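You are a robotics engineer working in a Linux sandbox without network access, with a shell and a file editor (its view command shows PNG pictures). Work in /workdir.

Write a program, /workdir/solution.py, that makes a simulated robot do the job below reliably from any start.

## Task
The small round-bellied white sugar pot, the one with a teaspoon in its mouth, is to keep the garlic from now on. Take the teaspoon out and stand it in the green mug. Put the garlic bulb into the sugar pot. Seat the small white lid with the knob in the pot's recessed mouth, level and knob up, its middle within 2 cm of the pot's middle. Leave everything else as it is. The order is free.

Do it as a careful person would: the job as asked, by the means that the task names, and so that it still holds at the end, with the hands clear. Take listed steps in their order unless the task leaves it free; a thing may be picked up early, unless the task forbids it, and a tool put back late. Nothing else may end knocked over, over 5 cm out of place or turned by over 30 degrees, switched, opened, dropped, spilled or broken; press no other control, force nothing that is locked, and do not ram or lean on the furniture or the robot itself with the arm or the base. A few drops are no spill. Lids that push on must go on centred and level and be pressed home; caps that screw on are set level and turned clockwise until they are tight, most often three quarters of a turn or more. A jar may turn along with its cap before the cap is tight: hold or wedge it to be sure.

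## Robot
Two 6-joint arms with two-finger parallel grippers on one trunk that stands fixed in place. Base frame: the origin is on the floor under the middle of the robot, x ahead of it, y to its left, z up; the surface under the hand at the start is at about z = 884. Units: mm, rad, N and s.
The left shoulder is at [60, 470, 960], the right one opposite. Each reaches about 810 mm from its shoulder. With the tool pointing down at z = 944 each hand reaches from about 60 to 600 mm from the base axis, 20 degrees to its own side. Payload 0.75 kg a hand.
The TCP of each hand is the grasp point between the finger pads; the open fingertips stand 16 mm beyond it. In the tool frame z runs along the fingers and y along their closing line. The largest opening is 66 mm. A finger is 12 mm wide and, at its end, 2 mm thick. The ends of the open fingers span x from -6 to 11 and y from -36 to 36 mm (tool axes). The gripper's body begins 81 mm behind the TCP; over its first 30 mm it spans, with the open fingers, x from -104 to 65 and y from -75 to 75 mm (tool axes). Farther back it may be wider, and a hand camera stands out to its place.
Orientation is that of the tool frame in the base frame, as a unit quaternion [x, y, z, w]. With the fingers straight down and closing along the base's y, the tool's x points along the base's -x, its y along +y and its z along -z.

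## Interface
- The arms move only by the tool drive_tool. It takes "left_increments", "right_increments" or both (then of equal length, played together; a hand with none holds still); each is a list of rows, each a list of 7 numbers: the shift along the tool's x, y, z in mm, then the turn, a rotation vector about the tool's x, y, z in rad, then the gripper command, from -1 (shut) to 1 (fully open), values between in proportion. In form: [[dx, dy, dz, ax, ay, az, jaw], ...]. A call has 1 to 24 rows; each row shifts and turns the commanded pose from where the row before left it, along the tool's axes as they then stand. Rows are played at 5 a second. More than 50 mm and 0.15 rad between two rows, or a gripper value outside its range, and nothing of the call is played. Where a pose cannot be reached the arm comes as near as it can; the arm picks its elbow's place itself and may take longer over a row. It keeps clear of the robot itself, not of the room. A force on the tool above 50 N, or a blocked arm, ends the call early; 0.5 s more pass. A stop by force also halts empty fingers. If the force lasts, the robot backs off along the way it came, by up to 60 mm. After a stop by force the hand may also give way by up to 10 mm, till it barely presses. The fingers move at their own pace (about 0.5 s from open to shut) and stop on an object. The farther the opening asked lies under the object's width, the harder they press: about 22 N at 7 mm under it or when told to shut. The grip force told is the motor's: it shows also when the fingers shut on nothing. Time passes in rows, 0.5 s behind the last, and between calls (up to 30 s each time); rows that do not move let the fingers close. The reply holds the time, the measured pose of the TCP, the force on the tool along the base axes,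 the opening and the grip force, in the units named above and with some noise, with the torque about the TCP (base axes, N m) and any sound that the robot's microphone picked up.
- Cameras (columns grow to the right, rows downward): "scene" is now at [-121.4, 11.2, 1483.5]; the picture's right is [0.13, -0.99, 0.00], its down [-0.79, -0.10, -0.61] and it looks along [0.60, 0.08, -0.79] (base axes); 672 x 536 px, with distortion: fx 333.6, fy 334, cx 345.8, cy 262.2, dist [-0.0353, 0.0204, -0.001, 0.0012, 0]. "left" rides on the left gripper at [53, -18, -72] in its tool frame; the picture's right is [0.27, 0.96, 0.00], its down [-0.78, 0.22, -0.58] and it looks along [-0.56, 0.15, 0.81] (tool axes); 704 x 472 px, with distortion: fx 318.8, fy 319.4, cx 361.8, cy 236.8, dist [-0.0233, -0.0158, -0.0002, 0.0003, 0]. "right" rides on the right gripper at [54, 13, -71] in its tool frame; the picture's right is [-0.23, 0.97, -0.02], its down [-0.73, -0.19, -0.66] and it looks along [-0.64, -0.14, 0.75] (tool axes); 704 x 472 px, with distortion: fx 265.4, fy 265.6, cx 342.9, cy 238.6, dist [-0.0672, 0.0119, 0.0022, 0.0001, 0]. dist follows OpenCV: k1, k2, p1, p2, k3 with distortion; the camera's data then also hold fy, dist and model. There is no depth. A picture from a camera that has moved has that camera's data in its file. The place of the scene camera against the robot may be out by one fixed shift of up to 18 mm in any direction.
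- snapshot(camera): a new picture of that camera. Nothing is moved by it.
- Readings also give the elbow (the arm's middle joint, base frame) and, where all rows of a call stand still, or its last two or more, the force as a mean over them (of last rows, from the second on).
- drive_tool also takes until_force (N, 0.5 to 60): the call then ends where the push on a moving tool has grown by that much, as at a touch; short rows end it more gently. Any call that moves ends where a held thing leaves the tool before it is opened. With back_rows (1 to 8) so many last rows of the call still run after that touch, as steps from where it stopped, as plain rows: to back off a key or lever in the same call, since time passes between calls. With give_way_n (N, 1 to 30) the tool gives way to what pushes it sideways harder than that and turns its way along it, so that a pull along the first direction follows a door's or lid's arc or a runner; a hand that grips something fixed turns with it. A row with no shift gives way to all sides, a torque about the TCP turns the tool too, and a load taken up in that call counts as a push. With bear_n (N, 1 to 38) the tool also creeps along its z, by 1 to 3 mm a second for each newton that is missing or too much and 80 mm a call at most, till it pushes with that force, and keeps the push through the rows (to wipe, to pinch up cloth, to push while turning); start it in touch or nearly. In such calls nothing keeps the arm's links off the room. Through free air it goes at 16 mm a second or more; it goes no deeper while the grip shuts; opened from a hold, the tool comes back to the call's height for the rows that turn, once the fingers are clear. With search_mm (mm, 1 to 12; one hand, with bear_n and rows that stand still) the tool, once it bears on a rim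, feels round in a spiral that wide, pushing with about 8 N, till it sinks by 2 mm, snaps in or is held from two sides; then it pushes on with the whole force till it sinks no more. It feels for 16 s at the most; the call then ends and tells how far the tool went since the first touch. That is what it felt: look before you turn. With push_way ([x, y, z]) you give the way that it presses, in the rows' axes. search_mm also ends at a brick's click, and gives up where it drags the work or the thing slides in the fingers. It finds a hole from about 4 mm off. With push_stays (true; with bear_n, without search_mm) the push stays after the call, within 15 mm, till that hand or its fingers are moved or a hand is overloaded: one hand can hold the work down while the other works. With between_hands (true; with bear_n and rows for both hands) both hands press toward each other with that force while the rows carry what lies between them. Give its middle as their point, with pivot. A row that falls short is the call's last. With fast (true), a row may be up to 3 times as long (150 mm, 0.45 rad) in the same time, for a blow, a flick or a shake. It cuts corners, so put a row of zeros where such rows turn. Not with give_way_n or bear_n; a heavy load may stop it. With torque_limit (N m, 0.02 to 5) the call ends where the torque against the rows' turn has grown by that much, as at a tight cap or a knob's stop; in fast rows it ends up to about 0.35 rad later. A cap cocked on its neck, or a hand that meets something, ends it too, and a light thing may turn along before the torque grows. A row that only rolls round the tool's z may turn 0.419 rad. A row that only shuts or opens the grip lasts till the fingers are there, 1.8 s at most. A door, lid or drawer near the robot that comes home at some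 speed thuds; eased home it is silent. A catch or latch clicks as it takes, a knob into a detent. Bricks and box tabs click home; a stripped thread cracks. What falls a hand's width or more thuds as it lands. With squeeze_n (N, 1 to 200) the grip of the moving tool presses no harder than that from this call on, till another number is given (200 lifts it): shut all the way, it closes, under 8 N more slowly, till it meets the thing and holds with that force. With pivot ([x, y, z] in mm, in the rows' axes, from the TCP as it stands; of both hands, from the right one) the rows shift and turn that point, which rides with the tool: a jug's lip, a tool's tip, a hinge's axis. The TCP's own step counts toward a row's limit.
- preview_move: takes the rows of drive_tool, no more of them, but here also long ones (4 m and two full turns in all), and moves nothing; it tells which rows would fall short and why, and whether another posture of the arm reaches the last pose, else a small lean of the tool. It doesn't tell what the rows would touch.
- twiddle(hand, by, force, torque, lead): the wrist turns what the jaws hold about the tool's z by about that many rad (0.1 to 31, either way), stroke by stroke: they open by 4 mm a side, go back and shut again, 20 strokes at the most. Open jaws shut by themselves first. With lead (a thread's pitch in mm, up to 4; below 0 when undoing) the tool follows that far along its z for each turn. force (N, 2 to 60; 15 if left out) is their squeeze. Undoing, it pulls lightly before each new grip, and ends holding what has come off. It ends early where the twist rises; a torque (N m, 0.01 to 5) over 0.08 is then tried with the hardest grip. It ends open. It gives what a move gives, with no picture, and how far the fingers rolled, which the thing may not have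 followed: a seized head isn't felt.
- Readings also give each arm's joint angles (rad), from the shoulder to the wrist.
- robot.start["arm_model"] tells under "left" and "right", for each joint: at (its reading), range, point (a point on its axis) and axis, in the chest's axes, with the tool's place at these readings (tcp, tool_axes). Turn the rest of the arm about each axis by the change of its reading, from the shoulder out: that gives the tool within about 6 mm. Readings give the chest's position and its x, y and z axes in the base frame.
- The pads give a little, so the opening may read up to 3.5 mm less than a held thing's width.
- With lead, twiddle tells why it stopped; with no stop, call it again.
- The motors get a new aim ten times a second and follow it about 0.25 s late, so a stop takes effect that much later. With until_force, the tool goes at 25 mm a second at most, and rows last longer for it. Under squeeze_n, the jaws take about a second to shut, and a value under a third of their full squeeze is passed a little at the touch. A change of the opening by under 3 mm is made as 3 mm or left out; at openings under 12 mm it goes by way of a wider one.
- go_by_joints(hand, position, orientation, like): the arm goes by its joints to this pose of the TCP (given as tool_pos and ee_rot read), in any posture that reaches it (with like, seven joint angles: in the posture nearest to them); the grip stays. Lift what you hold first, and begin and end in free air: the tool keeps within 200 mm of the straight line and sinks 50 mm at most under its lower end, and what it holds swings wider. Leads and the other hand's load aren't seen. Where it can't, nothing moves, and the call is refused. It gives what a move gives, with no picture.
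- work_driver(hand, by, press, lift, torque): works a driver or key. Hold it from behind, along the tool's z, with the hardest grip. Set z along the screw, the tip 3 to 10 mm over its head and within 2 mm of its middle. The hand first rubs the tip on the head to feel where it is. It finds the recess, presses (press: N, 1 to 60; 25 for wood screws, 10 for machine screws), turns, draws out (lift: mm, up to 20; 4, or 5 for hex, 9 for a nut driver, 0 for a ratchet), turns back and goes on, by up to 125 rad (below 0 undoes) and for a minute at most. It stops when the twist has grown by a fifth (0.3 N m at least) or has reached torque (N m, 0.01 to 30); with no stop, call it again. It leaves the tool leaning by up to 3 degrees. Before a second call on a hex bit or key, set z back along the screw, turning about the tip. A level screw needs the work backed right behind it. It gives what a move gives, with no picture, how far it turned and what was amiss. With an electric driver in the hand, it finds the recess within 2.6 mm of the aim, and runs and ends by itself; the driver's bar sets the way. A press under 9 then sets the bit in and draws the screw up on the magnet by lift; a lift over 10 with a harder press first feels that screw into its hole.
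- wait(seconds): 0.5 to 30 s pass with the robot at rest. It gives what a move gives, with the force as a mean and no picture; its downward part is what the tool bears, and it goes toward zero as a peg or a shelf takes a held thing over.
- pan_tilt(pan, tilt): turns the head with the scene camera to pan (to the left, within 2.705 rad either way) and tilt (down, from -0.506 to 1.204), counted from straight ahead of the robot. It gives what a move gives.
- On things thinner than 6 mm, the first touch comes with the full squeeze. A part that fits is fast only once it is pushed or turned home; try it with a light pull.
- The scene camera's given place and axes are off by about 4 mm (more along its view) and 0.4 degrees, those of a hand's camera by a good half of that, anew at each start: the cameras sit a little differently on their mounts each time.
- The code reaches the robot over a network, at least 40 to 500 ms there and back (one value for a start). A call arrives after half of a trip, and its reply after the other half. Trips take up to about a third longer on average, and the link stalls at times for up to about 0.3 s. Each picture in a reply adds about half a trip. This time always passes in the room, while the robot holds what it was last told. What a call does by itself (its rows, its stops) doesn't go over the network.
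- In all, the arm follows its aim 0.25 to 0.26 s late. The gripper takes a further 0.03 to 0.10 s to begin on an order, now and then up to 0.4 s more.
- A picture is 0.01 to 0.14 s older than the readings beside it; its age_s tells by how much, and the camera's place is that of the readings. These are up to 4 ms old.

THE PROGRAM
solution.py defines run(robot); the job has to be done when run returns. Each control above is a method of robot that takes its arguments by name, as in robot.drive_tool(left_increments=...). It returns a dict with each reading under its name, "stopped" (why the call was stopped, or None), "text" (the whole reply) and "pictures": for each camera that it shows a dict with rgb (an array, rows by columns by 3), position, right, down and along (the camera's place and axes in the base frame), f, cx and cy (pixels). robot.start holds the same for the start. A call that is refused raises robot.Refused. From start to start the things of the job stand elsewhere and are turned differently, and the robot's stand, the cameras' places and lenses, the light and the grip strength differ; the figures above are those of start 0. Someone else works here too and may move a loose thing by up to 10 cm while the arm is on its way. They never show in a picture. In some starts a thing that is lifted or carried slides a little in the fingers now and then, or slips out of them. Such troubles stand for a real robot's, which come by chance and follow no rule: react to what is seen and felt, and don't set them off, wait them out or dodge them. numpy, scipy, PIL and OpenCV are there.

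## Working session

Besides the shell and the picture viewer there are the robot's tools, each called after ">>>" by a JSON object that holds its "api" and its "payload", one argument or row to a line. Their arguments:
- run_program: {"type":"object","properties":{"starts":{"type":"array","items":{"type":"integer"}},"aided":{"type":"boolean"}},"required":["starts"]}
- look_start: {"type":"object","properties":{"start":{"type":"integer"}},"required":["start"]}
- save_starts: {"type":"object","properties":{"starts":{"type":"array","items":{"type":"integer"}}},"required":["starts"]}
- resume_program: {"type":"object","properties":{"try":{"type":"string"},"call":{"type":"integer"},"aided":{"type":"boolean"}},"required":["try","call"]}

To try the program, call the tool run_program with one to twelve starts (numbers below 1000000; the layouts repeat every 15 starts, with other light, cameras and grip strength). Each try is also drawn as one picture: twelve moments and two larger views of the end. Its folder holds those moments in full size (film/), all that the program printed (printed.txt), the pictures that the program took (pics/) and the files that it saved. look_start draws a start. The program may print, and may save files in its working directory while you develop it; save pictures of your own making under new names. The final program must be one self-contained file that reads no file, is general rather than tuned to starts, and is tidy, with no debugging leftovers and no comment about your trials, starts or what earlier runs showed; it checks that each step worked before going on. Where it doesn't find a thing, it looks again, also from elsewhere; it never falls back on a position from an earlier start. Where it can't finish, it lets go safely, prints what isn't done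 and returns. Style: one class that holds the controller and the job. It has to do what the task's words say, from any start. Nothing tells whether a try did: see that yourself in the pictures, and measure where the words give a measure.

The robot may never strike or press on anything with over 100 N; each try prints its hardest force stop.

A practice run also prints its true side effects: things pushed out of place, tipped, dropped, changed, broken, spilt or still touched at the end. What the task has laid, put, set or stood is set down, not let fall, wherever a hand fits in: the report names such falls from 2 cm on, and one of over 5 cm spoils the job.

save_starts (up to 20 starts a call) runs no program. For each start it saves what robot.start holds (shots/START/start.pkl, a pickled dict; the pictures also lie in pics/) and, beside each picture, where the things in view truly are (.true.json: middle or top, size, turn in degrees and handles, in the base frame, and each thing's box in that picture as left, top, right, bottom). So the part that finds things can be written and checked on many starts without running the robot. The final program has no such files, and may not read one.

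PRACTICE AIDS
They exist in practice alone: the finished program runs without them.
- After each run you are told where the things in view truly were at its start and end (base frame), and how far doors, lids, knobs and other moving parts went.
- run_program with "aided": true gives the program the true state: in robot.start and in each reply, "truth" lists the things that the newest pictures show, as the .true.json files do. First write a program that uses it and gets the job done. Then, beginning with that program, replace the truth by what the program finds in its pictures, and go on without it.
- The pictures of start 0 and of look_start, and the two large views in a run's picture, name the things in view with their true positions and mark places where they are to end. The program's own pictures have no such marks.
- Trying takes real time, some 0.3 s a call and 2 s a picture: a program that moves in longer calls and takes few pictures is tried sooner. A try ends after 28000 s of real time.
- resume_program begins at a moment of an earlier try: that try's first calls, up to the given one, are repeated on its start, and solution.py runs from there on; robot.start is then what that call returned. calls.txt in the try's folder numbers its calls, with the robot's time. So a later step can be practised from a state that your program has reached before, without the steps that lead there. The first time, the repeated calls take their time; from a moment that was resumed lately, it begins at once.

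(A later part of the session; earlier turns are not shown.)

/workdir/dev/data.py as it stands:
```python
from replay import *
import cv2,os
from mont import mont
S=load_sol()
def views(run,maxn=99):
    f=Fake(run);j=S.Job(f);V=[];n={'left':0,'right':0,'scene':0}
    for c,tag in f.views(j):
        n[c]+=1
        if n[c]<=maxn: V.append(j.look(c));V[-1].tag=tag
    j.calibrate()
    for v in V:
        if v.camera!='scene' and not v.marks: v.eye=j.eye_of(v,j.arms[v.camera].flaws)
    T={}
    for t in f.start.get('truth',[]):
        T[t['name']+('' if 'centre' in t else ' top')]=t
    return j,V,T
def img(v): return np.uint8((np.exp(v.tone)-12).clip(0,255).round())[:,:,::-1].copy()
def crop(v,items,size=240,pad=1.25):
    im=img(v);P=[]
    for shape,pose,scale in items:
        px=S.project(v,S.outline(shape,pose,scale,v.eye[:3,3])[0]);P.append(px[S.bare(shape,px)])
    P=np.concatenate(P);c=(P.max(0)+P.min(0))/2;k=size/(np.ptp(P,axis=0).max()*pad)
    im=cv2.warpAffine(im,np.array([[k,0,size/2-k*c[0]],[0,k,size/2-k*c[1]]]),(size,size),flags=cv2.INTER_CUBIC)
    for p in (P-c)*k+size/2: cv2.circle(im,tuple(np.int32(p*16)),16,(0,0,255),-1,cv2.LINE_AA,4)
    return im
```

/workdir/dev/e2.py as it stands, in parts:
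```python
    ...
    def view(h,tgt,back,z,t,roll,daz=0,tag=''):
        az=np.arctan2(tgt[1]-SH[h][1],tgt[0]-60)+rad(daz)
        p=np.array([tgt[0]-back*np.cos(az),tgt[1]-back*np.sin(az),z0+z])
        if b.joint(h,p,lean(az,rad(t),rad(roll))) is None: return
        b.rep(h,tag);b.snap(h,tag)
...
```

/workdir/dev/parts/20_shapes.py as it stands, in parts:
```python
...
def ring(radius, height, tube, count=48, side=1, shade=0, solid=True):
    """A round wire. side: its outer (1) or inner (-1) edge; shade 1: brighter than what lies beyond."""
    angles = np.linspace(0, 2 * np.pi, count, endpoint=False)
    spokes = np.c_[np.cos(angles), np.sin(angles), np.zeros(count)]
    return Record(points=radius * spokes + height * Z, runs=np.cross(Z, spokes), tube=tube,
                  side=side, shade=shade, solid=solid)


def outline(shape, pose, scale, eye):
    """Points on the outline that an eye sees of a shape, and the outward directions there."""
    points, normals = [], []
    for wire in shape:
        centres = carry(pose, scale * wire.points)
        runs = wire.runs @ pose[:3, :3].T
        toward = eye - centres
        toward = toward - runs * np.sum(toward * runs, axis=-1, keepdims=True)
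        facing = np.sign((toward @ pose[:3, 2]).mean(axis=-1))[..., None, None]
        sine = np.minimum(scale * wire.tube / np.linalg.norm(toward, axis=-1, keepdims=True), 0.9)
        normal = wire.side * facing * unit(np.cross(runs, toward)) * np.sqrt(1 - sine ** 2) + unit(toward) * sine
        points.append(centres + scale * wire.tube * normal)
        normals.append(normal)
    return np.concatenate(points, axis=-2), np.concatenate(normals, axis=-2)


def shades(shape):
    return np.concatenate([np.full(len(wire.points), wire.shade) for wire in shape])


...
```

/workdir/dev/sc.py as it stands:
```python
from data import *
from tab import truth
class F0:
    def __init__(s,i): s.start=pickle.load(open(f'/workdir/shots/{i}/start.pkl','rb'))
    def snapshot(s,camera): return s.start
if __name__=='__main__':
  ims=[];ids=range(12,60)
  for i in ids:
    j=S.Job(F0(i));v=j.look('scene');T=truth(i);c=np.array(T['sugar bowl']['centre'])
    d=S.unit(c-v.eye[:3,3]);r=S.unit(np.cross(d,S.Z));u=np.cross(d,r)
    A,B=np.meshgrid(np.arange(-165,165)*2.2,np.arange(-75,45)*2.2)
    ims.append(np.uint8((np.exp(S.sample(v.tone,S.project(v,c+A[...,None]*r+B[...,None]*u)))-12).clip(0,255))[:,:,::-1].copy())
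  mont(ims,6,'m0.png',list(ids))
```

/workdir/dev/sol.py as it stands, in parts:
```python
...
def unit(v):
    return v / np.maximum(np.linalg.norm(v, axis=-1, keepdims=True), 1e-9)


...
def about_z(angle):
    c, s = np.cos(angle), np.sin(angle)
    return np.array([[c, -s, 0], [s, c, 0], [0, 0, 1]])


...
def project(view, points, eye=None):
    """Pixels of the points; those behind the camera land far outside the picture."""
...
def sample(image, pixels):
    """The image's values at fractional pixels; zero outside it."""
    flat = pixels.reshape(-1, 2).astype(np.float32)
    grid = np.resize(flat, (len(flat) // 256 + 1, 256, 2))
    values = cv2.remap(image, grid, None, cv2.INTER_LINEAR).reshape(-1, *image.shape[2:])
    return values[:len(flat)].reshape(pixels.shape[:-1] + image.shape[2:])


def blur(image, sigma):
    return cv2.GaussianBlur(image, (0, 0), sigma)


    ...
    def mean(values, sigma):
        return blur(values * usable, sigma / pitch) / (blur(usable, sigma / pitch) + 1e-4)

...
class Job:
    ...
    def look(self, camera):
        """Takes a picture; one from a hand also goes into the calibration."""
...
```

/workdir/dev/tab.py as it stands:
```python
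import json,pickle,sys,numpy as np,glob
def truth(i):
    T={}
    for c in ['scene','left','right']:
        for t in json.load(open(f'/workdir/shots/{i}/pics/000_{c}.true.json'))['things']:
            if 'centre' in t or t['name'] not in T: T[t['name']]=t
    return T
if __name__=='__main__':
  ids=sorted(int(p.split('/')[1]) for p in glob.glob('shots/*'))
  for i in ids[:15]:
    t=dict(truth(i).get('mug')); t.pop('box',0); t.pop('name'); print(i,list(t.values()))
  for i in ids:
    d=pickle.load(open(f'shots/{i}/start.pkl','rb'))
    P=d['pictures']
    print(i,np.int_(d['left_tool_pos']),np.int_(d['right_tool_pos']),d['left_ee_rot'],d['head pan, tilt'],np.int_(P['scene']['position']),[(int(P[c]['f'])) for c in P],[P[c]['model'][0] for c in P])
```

View /workdir/dev/m0.png

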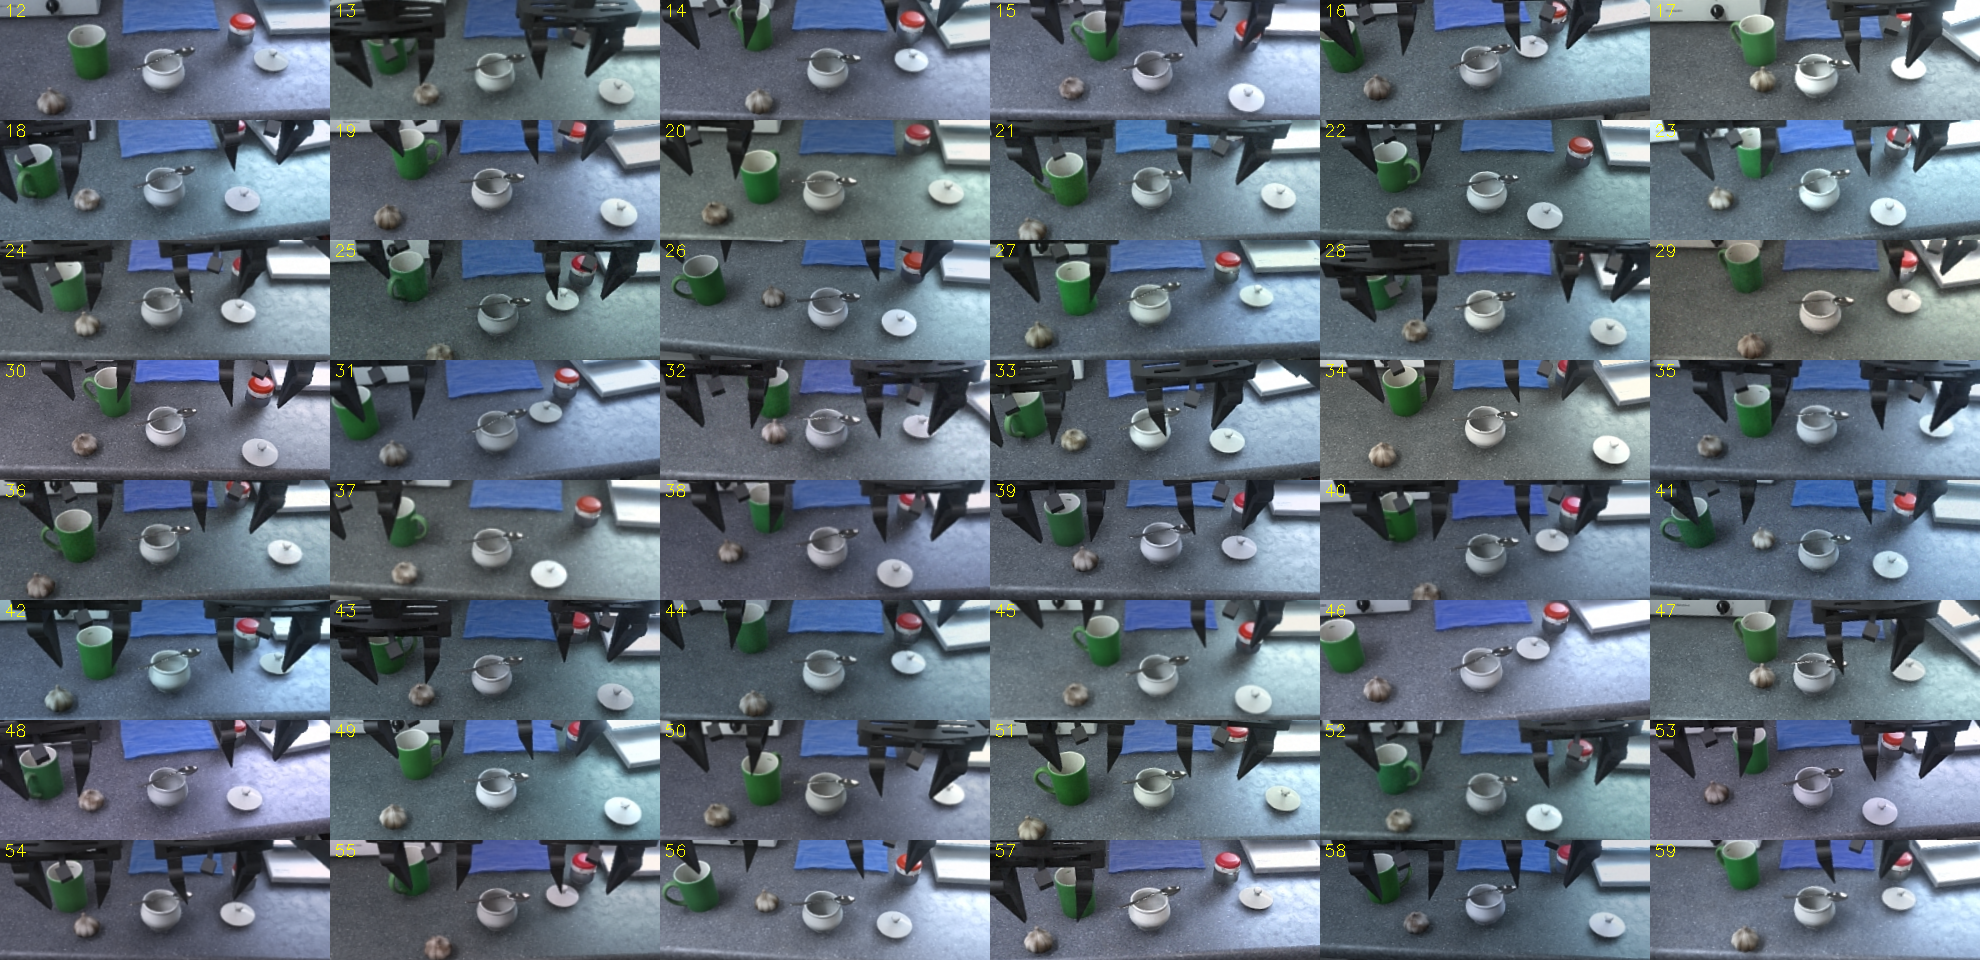

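```bash
cd /workdir/dev && python3 - <<'E'
s=open('parts/20_shapes.py').read()
s=s.replace('''def outline(shape, pose, scale, eye):''','''def spoon_edge():
    """The teaspoon's edge as one wire: x runs toward its bowl, z is up when it lies flat."""
    x = np.r_[np.linspace(-66, 20, 16), 47 - 23 * np.cos(np.linspace(0.45, 2.85, 8))]
    side = np.c_[x, np.where(x < 24, np.interp(x, *SPOON_WIDTH), 14.3 * np.sqrt(np.abs(1 - ((x - 47) / 23) ** 2))),
                 np.interp(x, *SPOON_ARCH)]
    points = np.r_[[(-70, 0, side[0, 2])], side * (1, -1, 1), [(70, 0, side[-1, 2])], side[::-1]]
    runs = unit(np.roll(points, -1, axis=0) - points)
    return Record(points=points, runs=unit(runs + np.roll(runs, 1, axis=0)), tube=0.3, side=1, shade=0, solid=False)


# Wires of each thing at its usual size, from the top down, with the origin in its foot.
SHAPES = {
    "pot": [ring(41, 60.4, 7, side=-1, shade=1, solid=False), ring(37.6, 64.4, 1.1, shade=1), ring(7, 35, 37.2)],
    "lid": [ring(1.5, 31.3, 7, 16), ring(36.2, 8.6, 2.8, 64, shade=1)],
    "mug": [ring(37.2, 95, 0.8), ring(25.1, 9.8, 13.4, 32)],
    "garlic": [ring(8.5, 15.4, 18.7)],
    "stem": [ring(1.5, 48.5, 2.4, 16)],
    "spoon": [spoon_edge()],
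}


def outline(shape, pose, scale, eye):''')
s+='''

def outline_scores(view, shape, pose, scale, shifts, grain):
    """For each shift of the pose: (sum of edge agreement, number of outline points in view)."""
    eye = view.eye[:3, 3]
    points, normals = outline(shape, pose, scale, eye - shifts[:, None])
    points += shifts[:, None]
    pixels = project(view, points)
    along = unit(project(view, points + 0.2 * unit(np.cross(normals, eye - points))) - pixels)
    outward = along[..., ::-1] * (1, -1)
    outward *= np.sign(np.sum((project(view, points + 0.2 * normals) - pixels) * outward, axis=-1))[..., None]
    step = max(1.0, grain * view.focal[0] / np.linalg.norm(points.mean(axis=(0, 1)) - eye))
    image = blur(view.contrast, 0.5 * step)
    across, lengthwise = (sample(image, pixels - step * way) - sample(image, pixels + step * way)
                          for way in (outward, along))
    wrong = (shades(shape) != 0) & (across[..., 0] < 0)
    across, lengthwise = np.sum(across ** 2, axis=-1), np.sum(lengthwise ** 2, axis=-1)
    agreement = (np.where(wrong, 0, across) - lengthwise) / (across + lengthwise + 0.07 ** 2)
    shown = sample(view.free, pixels) > 0.99
    return np.sum(agreement.clip(-0.3) * shown, axis=1), shown.sum(axis=1)


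def tints(view, shape, pose, shifts):
    """For each shift: how much brighter, warmer and greener the body is than its surroundings."""
    wire = shape[-1]
    coarse = Record(**{**vars(wire), "points": wire.points[::4], "runs": wire.runs[::4]})
    pixels = project(view, outline([coarse], pose, 1.0, view.eye[:3, 3] - shifts[:, None])[0] + shifts[:, None])
    middle = pixels.mean(axis=1, keepdims=True)
    inside, around = (np.median(sample(view.contrast, middle + (pixels - middle) * size), axis=1)
                      for size in (0.7, 1.4))
    return inside - around


def patch(radius, step):
    """Level shifts on a grid within the radius."""
    steps = np.arange(-(radius // step), radius // step + 1) * step
    shifts = np.array(np.meshgrid(steps, steps, 0.0)).reshape(3, -1).T
    return shifts[np.linalg.norm(shifts, axis=1) <= radius]
'''
open('parts/20_shapes.py','w').write(s)
s=open('parts/00_head.py').read()
s+='''
# The teaspoon along its length: half the handle's width, and the height of its edge.
SPOON_WIDTH = ((-66, -55, -30, 0, 20), (4.2, 4.2, 3.3, 2.1, 1.8))
SPOON_ARCH = ((-70, -58, -40, -10, 10, 24, 70), (1.5, 1, 3.5, 10, 12.5, 11, 14))
'''
open('parts/00_head.py','w').write(s)
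E
cat > det.py <<'E'
from sc import *
import time
N={'pot':'sugar bowl','lid':'sugar bowl lid','garlic':'garlic bulb','mug':'mug'}
def centre(T,n):
    t=T[N[n]]
    if 'top' in t: return np.array(t['top'])
    c=np.array(t['centre'])
    if n=='mug': c=c-S.about_z(np.radians(t['yaw']))[:,0]*(t['size'][0]-t['size'][1])/2
    return c
if __name__=='__main__':
  R={n:[] for n in N}
  for i in range(0,60,1):
    j=S.Job(F0(i));v=j.look('scene');T=truth(i);z=T['sugar bowl']['foot_top_z'][0]
    G=np.array(np.meshgrid(np.arange(200,740,5.),np.arange(-520,520,5.),z)).reshape(3,-1).T
    for n in N:
        sh=S.SHAPES[n];t=S.tints(v,sh,np.eye(4),G)
        f={'pot':t[:,0],'lid':t[:,0],'garlic':t[:,1],'mug':t[:,2]}[n]
        ok=f>{'pot':.15,'lid':.1,'garlic':.12,'mug':.25}[n]
        g=G[ok];t=t[ok];s=np.concatenate([np.divide(*S.outline_scores(v,sh,np.eye(4),1,c,3.5)) for c in np.array_split(g,len(g)//1000+1)])
        near=np.linalg.norm((g-centre(T,n))[:,:2],axis=1)<45
        if not near.any(): print('none',i,n);continue
        a=np.flatnonzero(near)[s[near].argmax()];b=np.flatnonzero(~near)[np.nanargmax(s[~near])] if (~near).any() else a
        R[n].append(np.r_[i,s[a],s[b]*(a!=b),t[a],t[b],(g[a]-centre(T,n))[:2],g[b][:2],ok.sum()])
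  for n in N:
    A=np.array(R[n]);print(n);print(np.percentile(A[:,1:],[0,10,50,100],axis=0));print(A[np.argsort(A[:,1]-A[:,2])[:3]])
E
time python3 det.py 2>&1 | grep -v Warn
```

```text
pot
[[   0.42    0.24    0.21    0.07   -0.05    0.15   -0.69   -0.15   -8.    -14.    300.   -520.   1572.  ]
 [   0.52    0.27    0.26    0.1    -0.03    0.16   -0.03   -0.03    1.7    -8.    330.   -371.5  2124.6 ]
 [   0.56    0.34    0.37    0.17    0.01    0.23    0.11    0.01   14.      2.    550.   -152.5  2488.5 ]
 [   0.62    0.51    0.68    0.28    0.08    0.81    0.27    0.42   38.     15.    730.    475.   3982.  ]]
[[   3.      0.43    0.44    0.29    0.19   -0.04    0.32    0.05    0.29    5.      3.    610.    215.   2419.  ]
 [  33.      0.42    0.39    0.33    0.18    0.04    0.17    0.13    0.02   15.      8.    430.   -220.   2794.  ]
 [   7.      0.54    0.5     0.41    0.24    0.04    0.24    0.16    0.02   14.     11.    390.    -60.   2125.  ]]
lid
[[   0.01    0.38    0.11   -0.01   -0.1     0.17   -0.78   -0.3    -5.    -23.    495.   -480.   1887.  ]
 [   0.51    0.43    0.21    0.14   -0.05    0.38   -0.02   -0.17    0.9   -12.1   539.5  -434.   2153.4 ]
 [   0.77    0.49    0.5     0.23    0.      0.62    0.21   -0.     15.     -3.    645.   -235.   2605.5 ]
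 [   0.84    0.73    0.9     0.38    0.07    1.4     1.01    0.03   36.     33.    735.    325.   3467.  ]]
[[  51.      0.01    0.5     0.11   -0.01    0.      0.64    0.53   -0.18   26.     33.    700.   -265.   2804.  ]
 [  42.      0.42    0.55    0.17    0.25    0.05    0.82    0.13    0.03   16.    -13.    700.    200.   2669.  ]
 [  50.      0.39    0.47    0.44    0.27    0.04    0.46   -0.02   -0.01    0.     -6.    655.   -195.   2473.  ]]
garlic
[[   0.57    0.57   -0.07    0.21   -0.04   -0.25    0.12   -0.52  -10.    -12.    340.   -390.    205.  ]
 [   0.61    0.6     0.02    0.27   -0.03   -0.      0.13   -0.38   -3.     -5.1   453.5  -290.5   437.9 ]
 [   0.67    0.69    0.2     0.32    0.01    0.31    0.24   -0.07   11.5     4.5   622.5  -205.    679.5 ]
 [   0.83    0.86    0.54    0.45    0.07    1.05    1.49    0.05   32.     21.    735.    340.   1197.  ]]
[[  26.      0.63    0.81    0.09    0.27   -0.01   -0.13    1.49   -0.3    20.     -6.    585.   -240.    854.  ]
 [  46.      0.6     0.76   -0.      0.36    0.01    0.03    1.06   -0.33   15.     14.    685.   -260.    746.  ]
 [   8.      0.68    0.84    0.05    0.27   -0.      0.38    0.99   -0.29    2.     10.    630.   -240.    628.  ]]
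mug
[[  0.32   0.08  -0.66  -0.22   0.35  -0.51  -0.2    0.25  -6.36 -27.27 485.   100.    63.  ]
 [  0.35   0.16  -0.55  -0.1    0.5   -0.37  -0.07   0.27   0.9   -7.3  529.5  120.   157.5 ]
 [  0.6    0.25  -0.39   0.02   0.6   -0.11   0.01   0.33  16.77   2.4  577.5  210.   242.5 ]
 [  0.77   0.65  -0.     0.27   0.88   0.34   0.16   0.79  39.65  21.81 685.   355.   378.  ]]
[[ 55.     0.32   0.38  -0.15  -0.1    0.49  -0.14  -0.06   0.31  28.64 -27.27 565.   210.   171.  ]
 [ 27.     0.66   0.65  -0.24  -0.06   0.88  -0.23  -0.07   0.79  36.29  21.79 590.   200.   361.  ]
 [ 33.     0.37   0.34  -0.2   -0.03   0.55   0.08  -0.12   0.51  17.26  21.81 620.   205.   265.  ]]
real	0m38.010s
user	0m37.649s
sys	0m1.649s
```

```bash
cd /workdir; ls; ls dev dev/parts runs; wc -l dev/parts/*; cat dev/parts/00_head.py dev/parts/10_geom.py
```

```text
dev
pics
runs
shots
solution.py
start0
dev:
base.py
cam.py
data.py
det.py
e1.py
e2.py
e3.py
e4.py
fe.py
fr.py
ft.py
kfit.py
kin0.py
lg.py
m0.png
m1.png
m2.png
mont.py
o.py
ov.py
parts
replay.py
s2.py
sc.py
sfm.py
shp.py
sol.py
t1.py
t2.py
t3.py
tab.py

dev/parts:
00_head.py
10_geom.py
20_shapes.py
30_class.py

runs:
002_start0
003_start0
004_start3
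004_start4
005_start3
   36 dev/parts/00_head.py
  157 dev/parts/10_geom.py
  163 dev/parts/20_shapes.py
  248 dev/parts/30_class.py
  604 total
"""Stand the teaspoon in the green mug, put the garlic into the sugar pot, seat the lid.

The arms' readings are a few degrees off, so the program first calibrates both arms and
their cameras against the grain of the worktop. It then measures each thing by fitting
its outline to several pictures, and plans leaning grips that reach and keep clear.
Lengths are in mm, angles in rad; a pose is a 4 x 4 matrix in the base frame.
"""
from itertools import combinations, product
from types import SimpleNamespace as Record

import cv2
import numpy as np
from scipy.spatial.transform import Rotation

SIDES = ("left", "right")
DEG = np.pi / 180
X, Y, Z = np.eye(3)

# What may be amiss in an arm, and by how much: joint zeros (0:6), tilt (6:8) and place
# (8:11) of its foot, link lengths (11:13), shift and turn of its camera (13:19).
FLAW_SPREAD = np.r_[np.array([0.8, 0.6, 0.8, 2.5, 1.5, 2.5, 0.5, 0.5]) * DEG,
                    2, 2, 2, 0.7, 0.7, 3, 3, 5, np.full(3, 0.25 * DEG)]
PICTURE_SPREAD = np.r_[np.full(3, 0.3), np.full(3, 0.07 * DEG)]
JOINT_PLAY = np.array([0.08, 0.8, 0.15, 0.08, 0.1, 0.1]) * DEG

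# The hand in its own frame. Finger sections are (z, least x, greatest x, thickness).
FULL_GAP = 66.0
FINGER_SECTIONS = ([(18, -4, 10, 4), (-25, -13, 25, 18)],
                   [(-25, -13, 27, 24), (-40, -16, 34, 30), (-52, -19, 33, 32), (-70, -26, 20, 32)])
FINGER_EDGES = np.array([[(-1.6, 33.2, 16), (8.2, 33.2, 16)],
                         [(-6.1, 33.2, -9), (-1.6, 33.2, 16)],
                         [(8.3, 35.0, 16), (13.5, 45.5, -9)]])

# The teaspoon along its length: half the handle's width, and the height of its edge.
SPOON_WIDTH = ((-66, -55, -30, 0, 20), (4.2, 4.2, 3.3, 2.1, 1.8))
SPOON_ARCH = ((-70, -58, -40, -10, 10, 24, 70), (1.5, 1, 3.5, 10, 12.5, 11, 14))


# ---------------------------------------------------------------- geometry

def unit(v):
    return v / np.maximum(np.linalg.norm(v, axis=-1, keepdims=True), 1e-9)


def turn(vector):
    return Rotation.from_rotvec(vector).as_matrix()


def about_y(angle):
    c, s = np.cos(angle), np.sin(angle)
    return np.array([[c, 0, s], [0, 1, 0], [-s, 0, c]])


def about_z(angle):
    c, s = np.cos(angle), np.sin(angle)
    return np.array([[c, -s, 0], [s, c, 0], [0, 0, 1]])


def bearing(v):
    return np.arctan2(v[1], v[0])


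def pose_of(place, axes=np.eye(3)):
    pose = np.eye(4)
    pose[:3, :3], pose[:3, 3] = axes, place
    return pose


def inverse(pose):
    return pose_of(-pose[:3, 3] @ pose[:3, :3], pose[:3, :3].T)


def carry(pose, points):
    return np.asarray(points) @ pose[:3, :3].T + pose[:3, 3]


def shifted(pose, by):
    return pose_of(pose[:3, 3] + by, pose[:3, :3])


def nudged(pose, twist):
    """The pose shifted by twist[:3] and turned about its own origin by twist[3:]."""
    return pose_of(pose[:3, 3] + twist[:3], turn(twist[3:]) @ pose[:3, :3])


def twist_to(goal, pose):
    angles = Rotation.from_matrix(goal[:3, :3] @ pose[:3, :3].T).as_rotvec()
    return np.r_[goal[:3, 3] - pose[:3, 3], angles]


def slopes(function, at, steps):
    """How the pose that a function gives changes with each of its arguments."""
    now = function(at)
    return np.array([twist_to(function(at + step), now) for step in np.diag(steps)]).T / steps


# ---------------------------------------------------------------- pictures

def project(view, points, eye=None):
    """Pixels of the points; those behind the camera land far outside the picture."""
    local = carry(inverse(view.eye if eye is None else eye), points)
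    depth = np.maximum(local[..., 2], 1e-3)
    x, y = local[..., 0] / depth, local[..., 1] / depth
    k1, k2, p1, p2, k3 = view.dist
    r2 = np.minimum(x * x + y * y, view.widest)
    gain = 1 + r2 * (k1 + r2 * (k2 + r2 * k3)) + 2 * (p1 * y.clip(-3, 3) + p2 * x.clip(-3, 3))
    bent = np.stack([x * gain + p2 * r2, y * gain + p1 * r2], axis=-1)
    return (bent * view.focal + view.middle).clip(-2e4, 2e4)


def sight_lines(view, pixels):
    """Directions, in the camera's frame, in which the pixels look."""
    lines = np.c_[(pixels - view.middle) / view.focal, np.ones(len(pixels))]
    for _ in range(20):
        lines[:, :2] += (pixels - project(view, lines, np.eye(4))) / view.focal
    return lines


def sample(image, pixels):
    """The image's values at fractional pixels; zero outside it."""
    flat = pixels.reshape(-1, 2).astype(np.float32)
    grid = np.resize(flat, (len(flat) // 256 + 1, 256, 2))
    values = cv2.remap(image, grid, None, cv2.INTER_LINEAR).reshape(-1, *image.shape[2:])
    return values[:len(flat)].reshape(pixels.shape[:-1] + image.shape[2:])


def blur(image, sigma):
    return cv2.GaussianBlur(image, (0, 0), sigma)


def blot(mask, pixels):
    cv2.fillConvexPoly(mask, cv2.convexHull(np.int32(np.round(pixels))), 0)


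def peak_offset(values):
    """Per row: where its greatest value lies, in samples from the row's middle."""
    rows, at = np.arange(len(values)), values[:, 1:-1].argmax(axis=1) + 1
    before, top, after = (values[rows, at + k] for k in (-1, 0, 1))
    fraction = 0.5 * (after - before) / np.maximum(2 * top - before - after, 1e-9)
    return at + fraction.clip(-1, 1) - (values.shape[1] - 1) / 2


def grain_marks(view, height):
    """Specks of the worktop, found in a view of it from straight above: (sight lines, looks)."""
    eye = view.eye[:3, 3]
    above = eye[2] - height
    pitch = np.clip(1.1 * above / view.focal[0], 0.7, 1.4)
    middle = eye + view.eye[:3, 2] * above
    steps = (np.arange(480) - 240) * pitch
    plane = np.dstack([*np.meshgrid(middle[0] + steps, middle[1] + steps), np.full((480, 480), height)])
    pixels = project(view, plane)
    colour = sample(view.tone, pixels)
    usable = np.float32((sample(view.free, pixels) > 0.99)
                        & (np.linalg.norm(plane - eye, axis=-1) < 2.2 * above)
                        & (np.ptp(blur(colour, 2), axis=-1) < 0.6))

    def mean(values, sigma):
        return blur(values * usable, sigma / pitch) / (blur(usable, sigma / pitch) + 1e-4)

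    grey = colour.mean(axis=-1)
    grain = mean(grey, 0.6) - mean(grey, 4)
    grain *= usable / np.sqrt(mean(grain ** 2, 8) + 1e-6)
    keys, looks = cv2.SIFT_create(900, 3, 0.04, 8, 1.2).detectAndCompute(
        np.uint8((128 + 32 * grain).clip(0, 255)), cv2.erode(np.uint8(usable), np.ones((9, 9))))
    if len(keys) < 20:
        return None
    spots = (np.array([key.pt for key in keys]) - 240.25) * pitch + middle[:2]
    return unit(carry(inverse(view.eye), np.c_[spots, np.full(len(spots), height)])), looks


def on_plane(eye, lines, height):
    """Where sight lines meet a level plane, and how that moves with the eye and the plane."""
    rays = lines @ eye[:3, :3].T
    run = rays / rays[:, 2:]
    reach = run * (height - eye[2, 3])
    moves = np.concatenate([np.tile(np.eye(3), (len(rays), 1, 1)), np.cross(np.eye(3), reach[:, None])], axis=1)
    moves -= moves[:, :, 2:] * run[:, None]
    return (eye[:3, 3] + reach)[:, :2], moves[:, :, :2].transpose(0, 2, 1).reshape(-1, 6), run[:, :2].ravel()


def shared_marks(first, second, height):
    """Sight lines to the specks that both views show, or None."""
    pairs = cv2.BFMatcher().knnMatch(first.marks[1], second.marks[1], k=2)
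    pairs = np.array([(a.queryIdx, a.trainIdx) for a, b in pairs if a.distance < 0.8 * b.distance])
    if len(pairs) < 10:
        return None
    lines = first.marks[0][pairs[:, 0]], second.marks[0][pairs[:, 1]]
    here, there = on_plane(first.eye, lines[0], height)[0], on_plane(second.eye, lines[1], height)[0]
    mapping, agree = cv2.estimateAffine2D(here.copy(), there.copy(), ransacReprojThreshold=2.0)
    if mapping is None or agree.sum() < 10 or np.abs(mapping[:, :2] - np.eye(2)).max() > 0.25:
        return None
    keep = np.flatnonzero(agree)
    return lines[0][keep], lines[1][keep]
```

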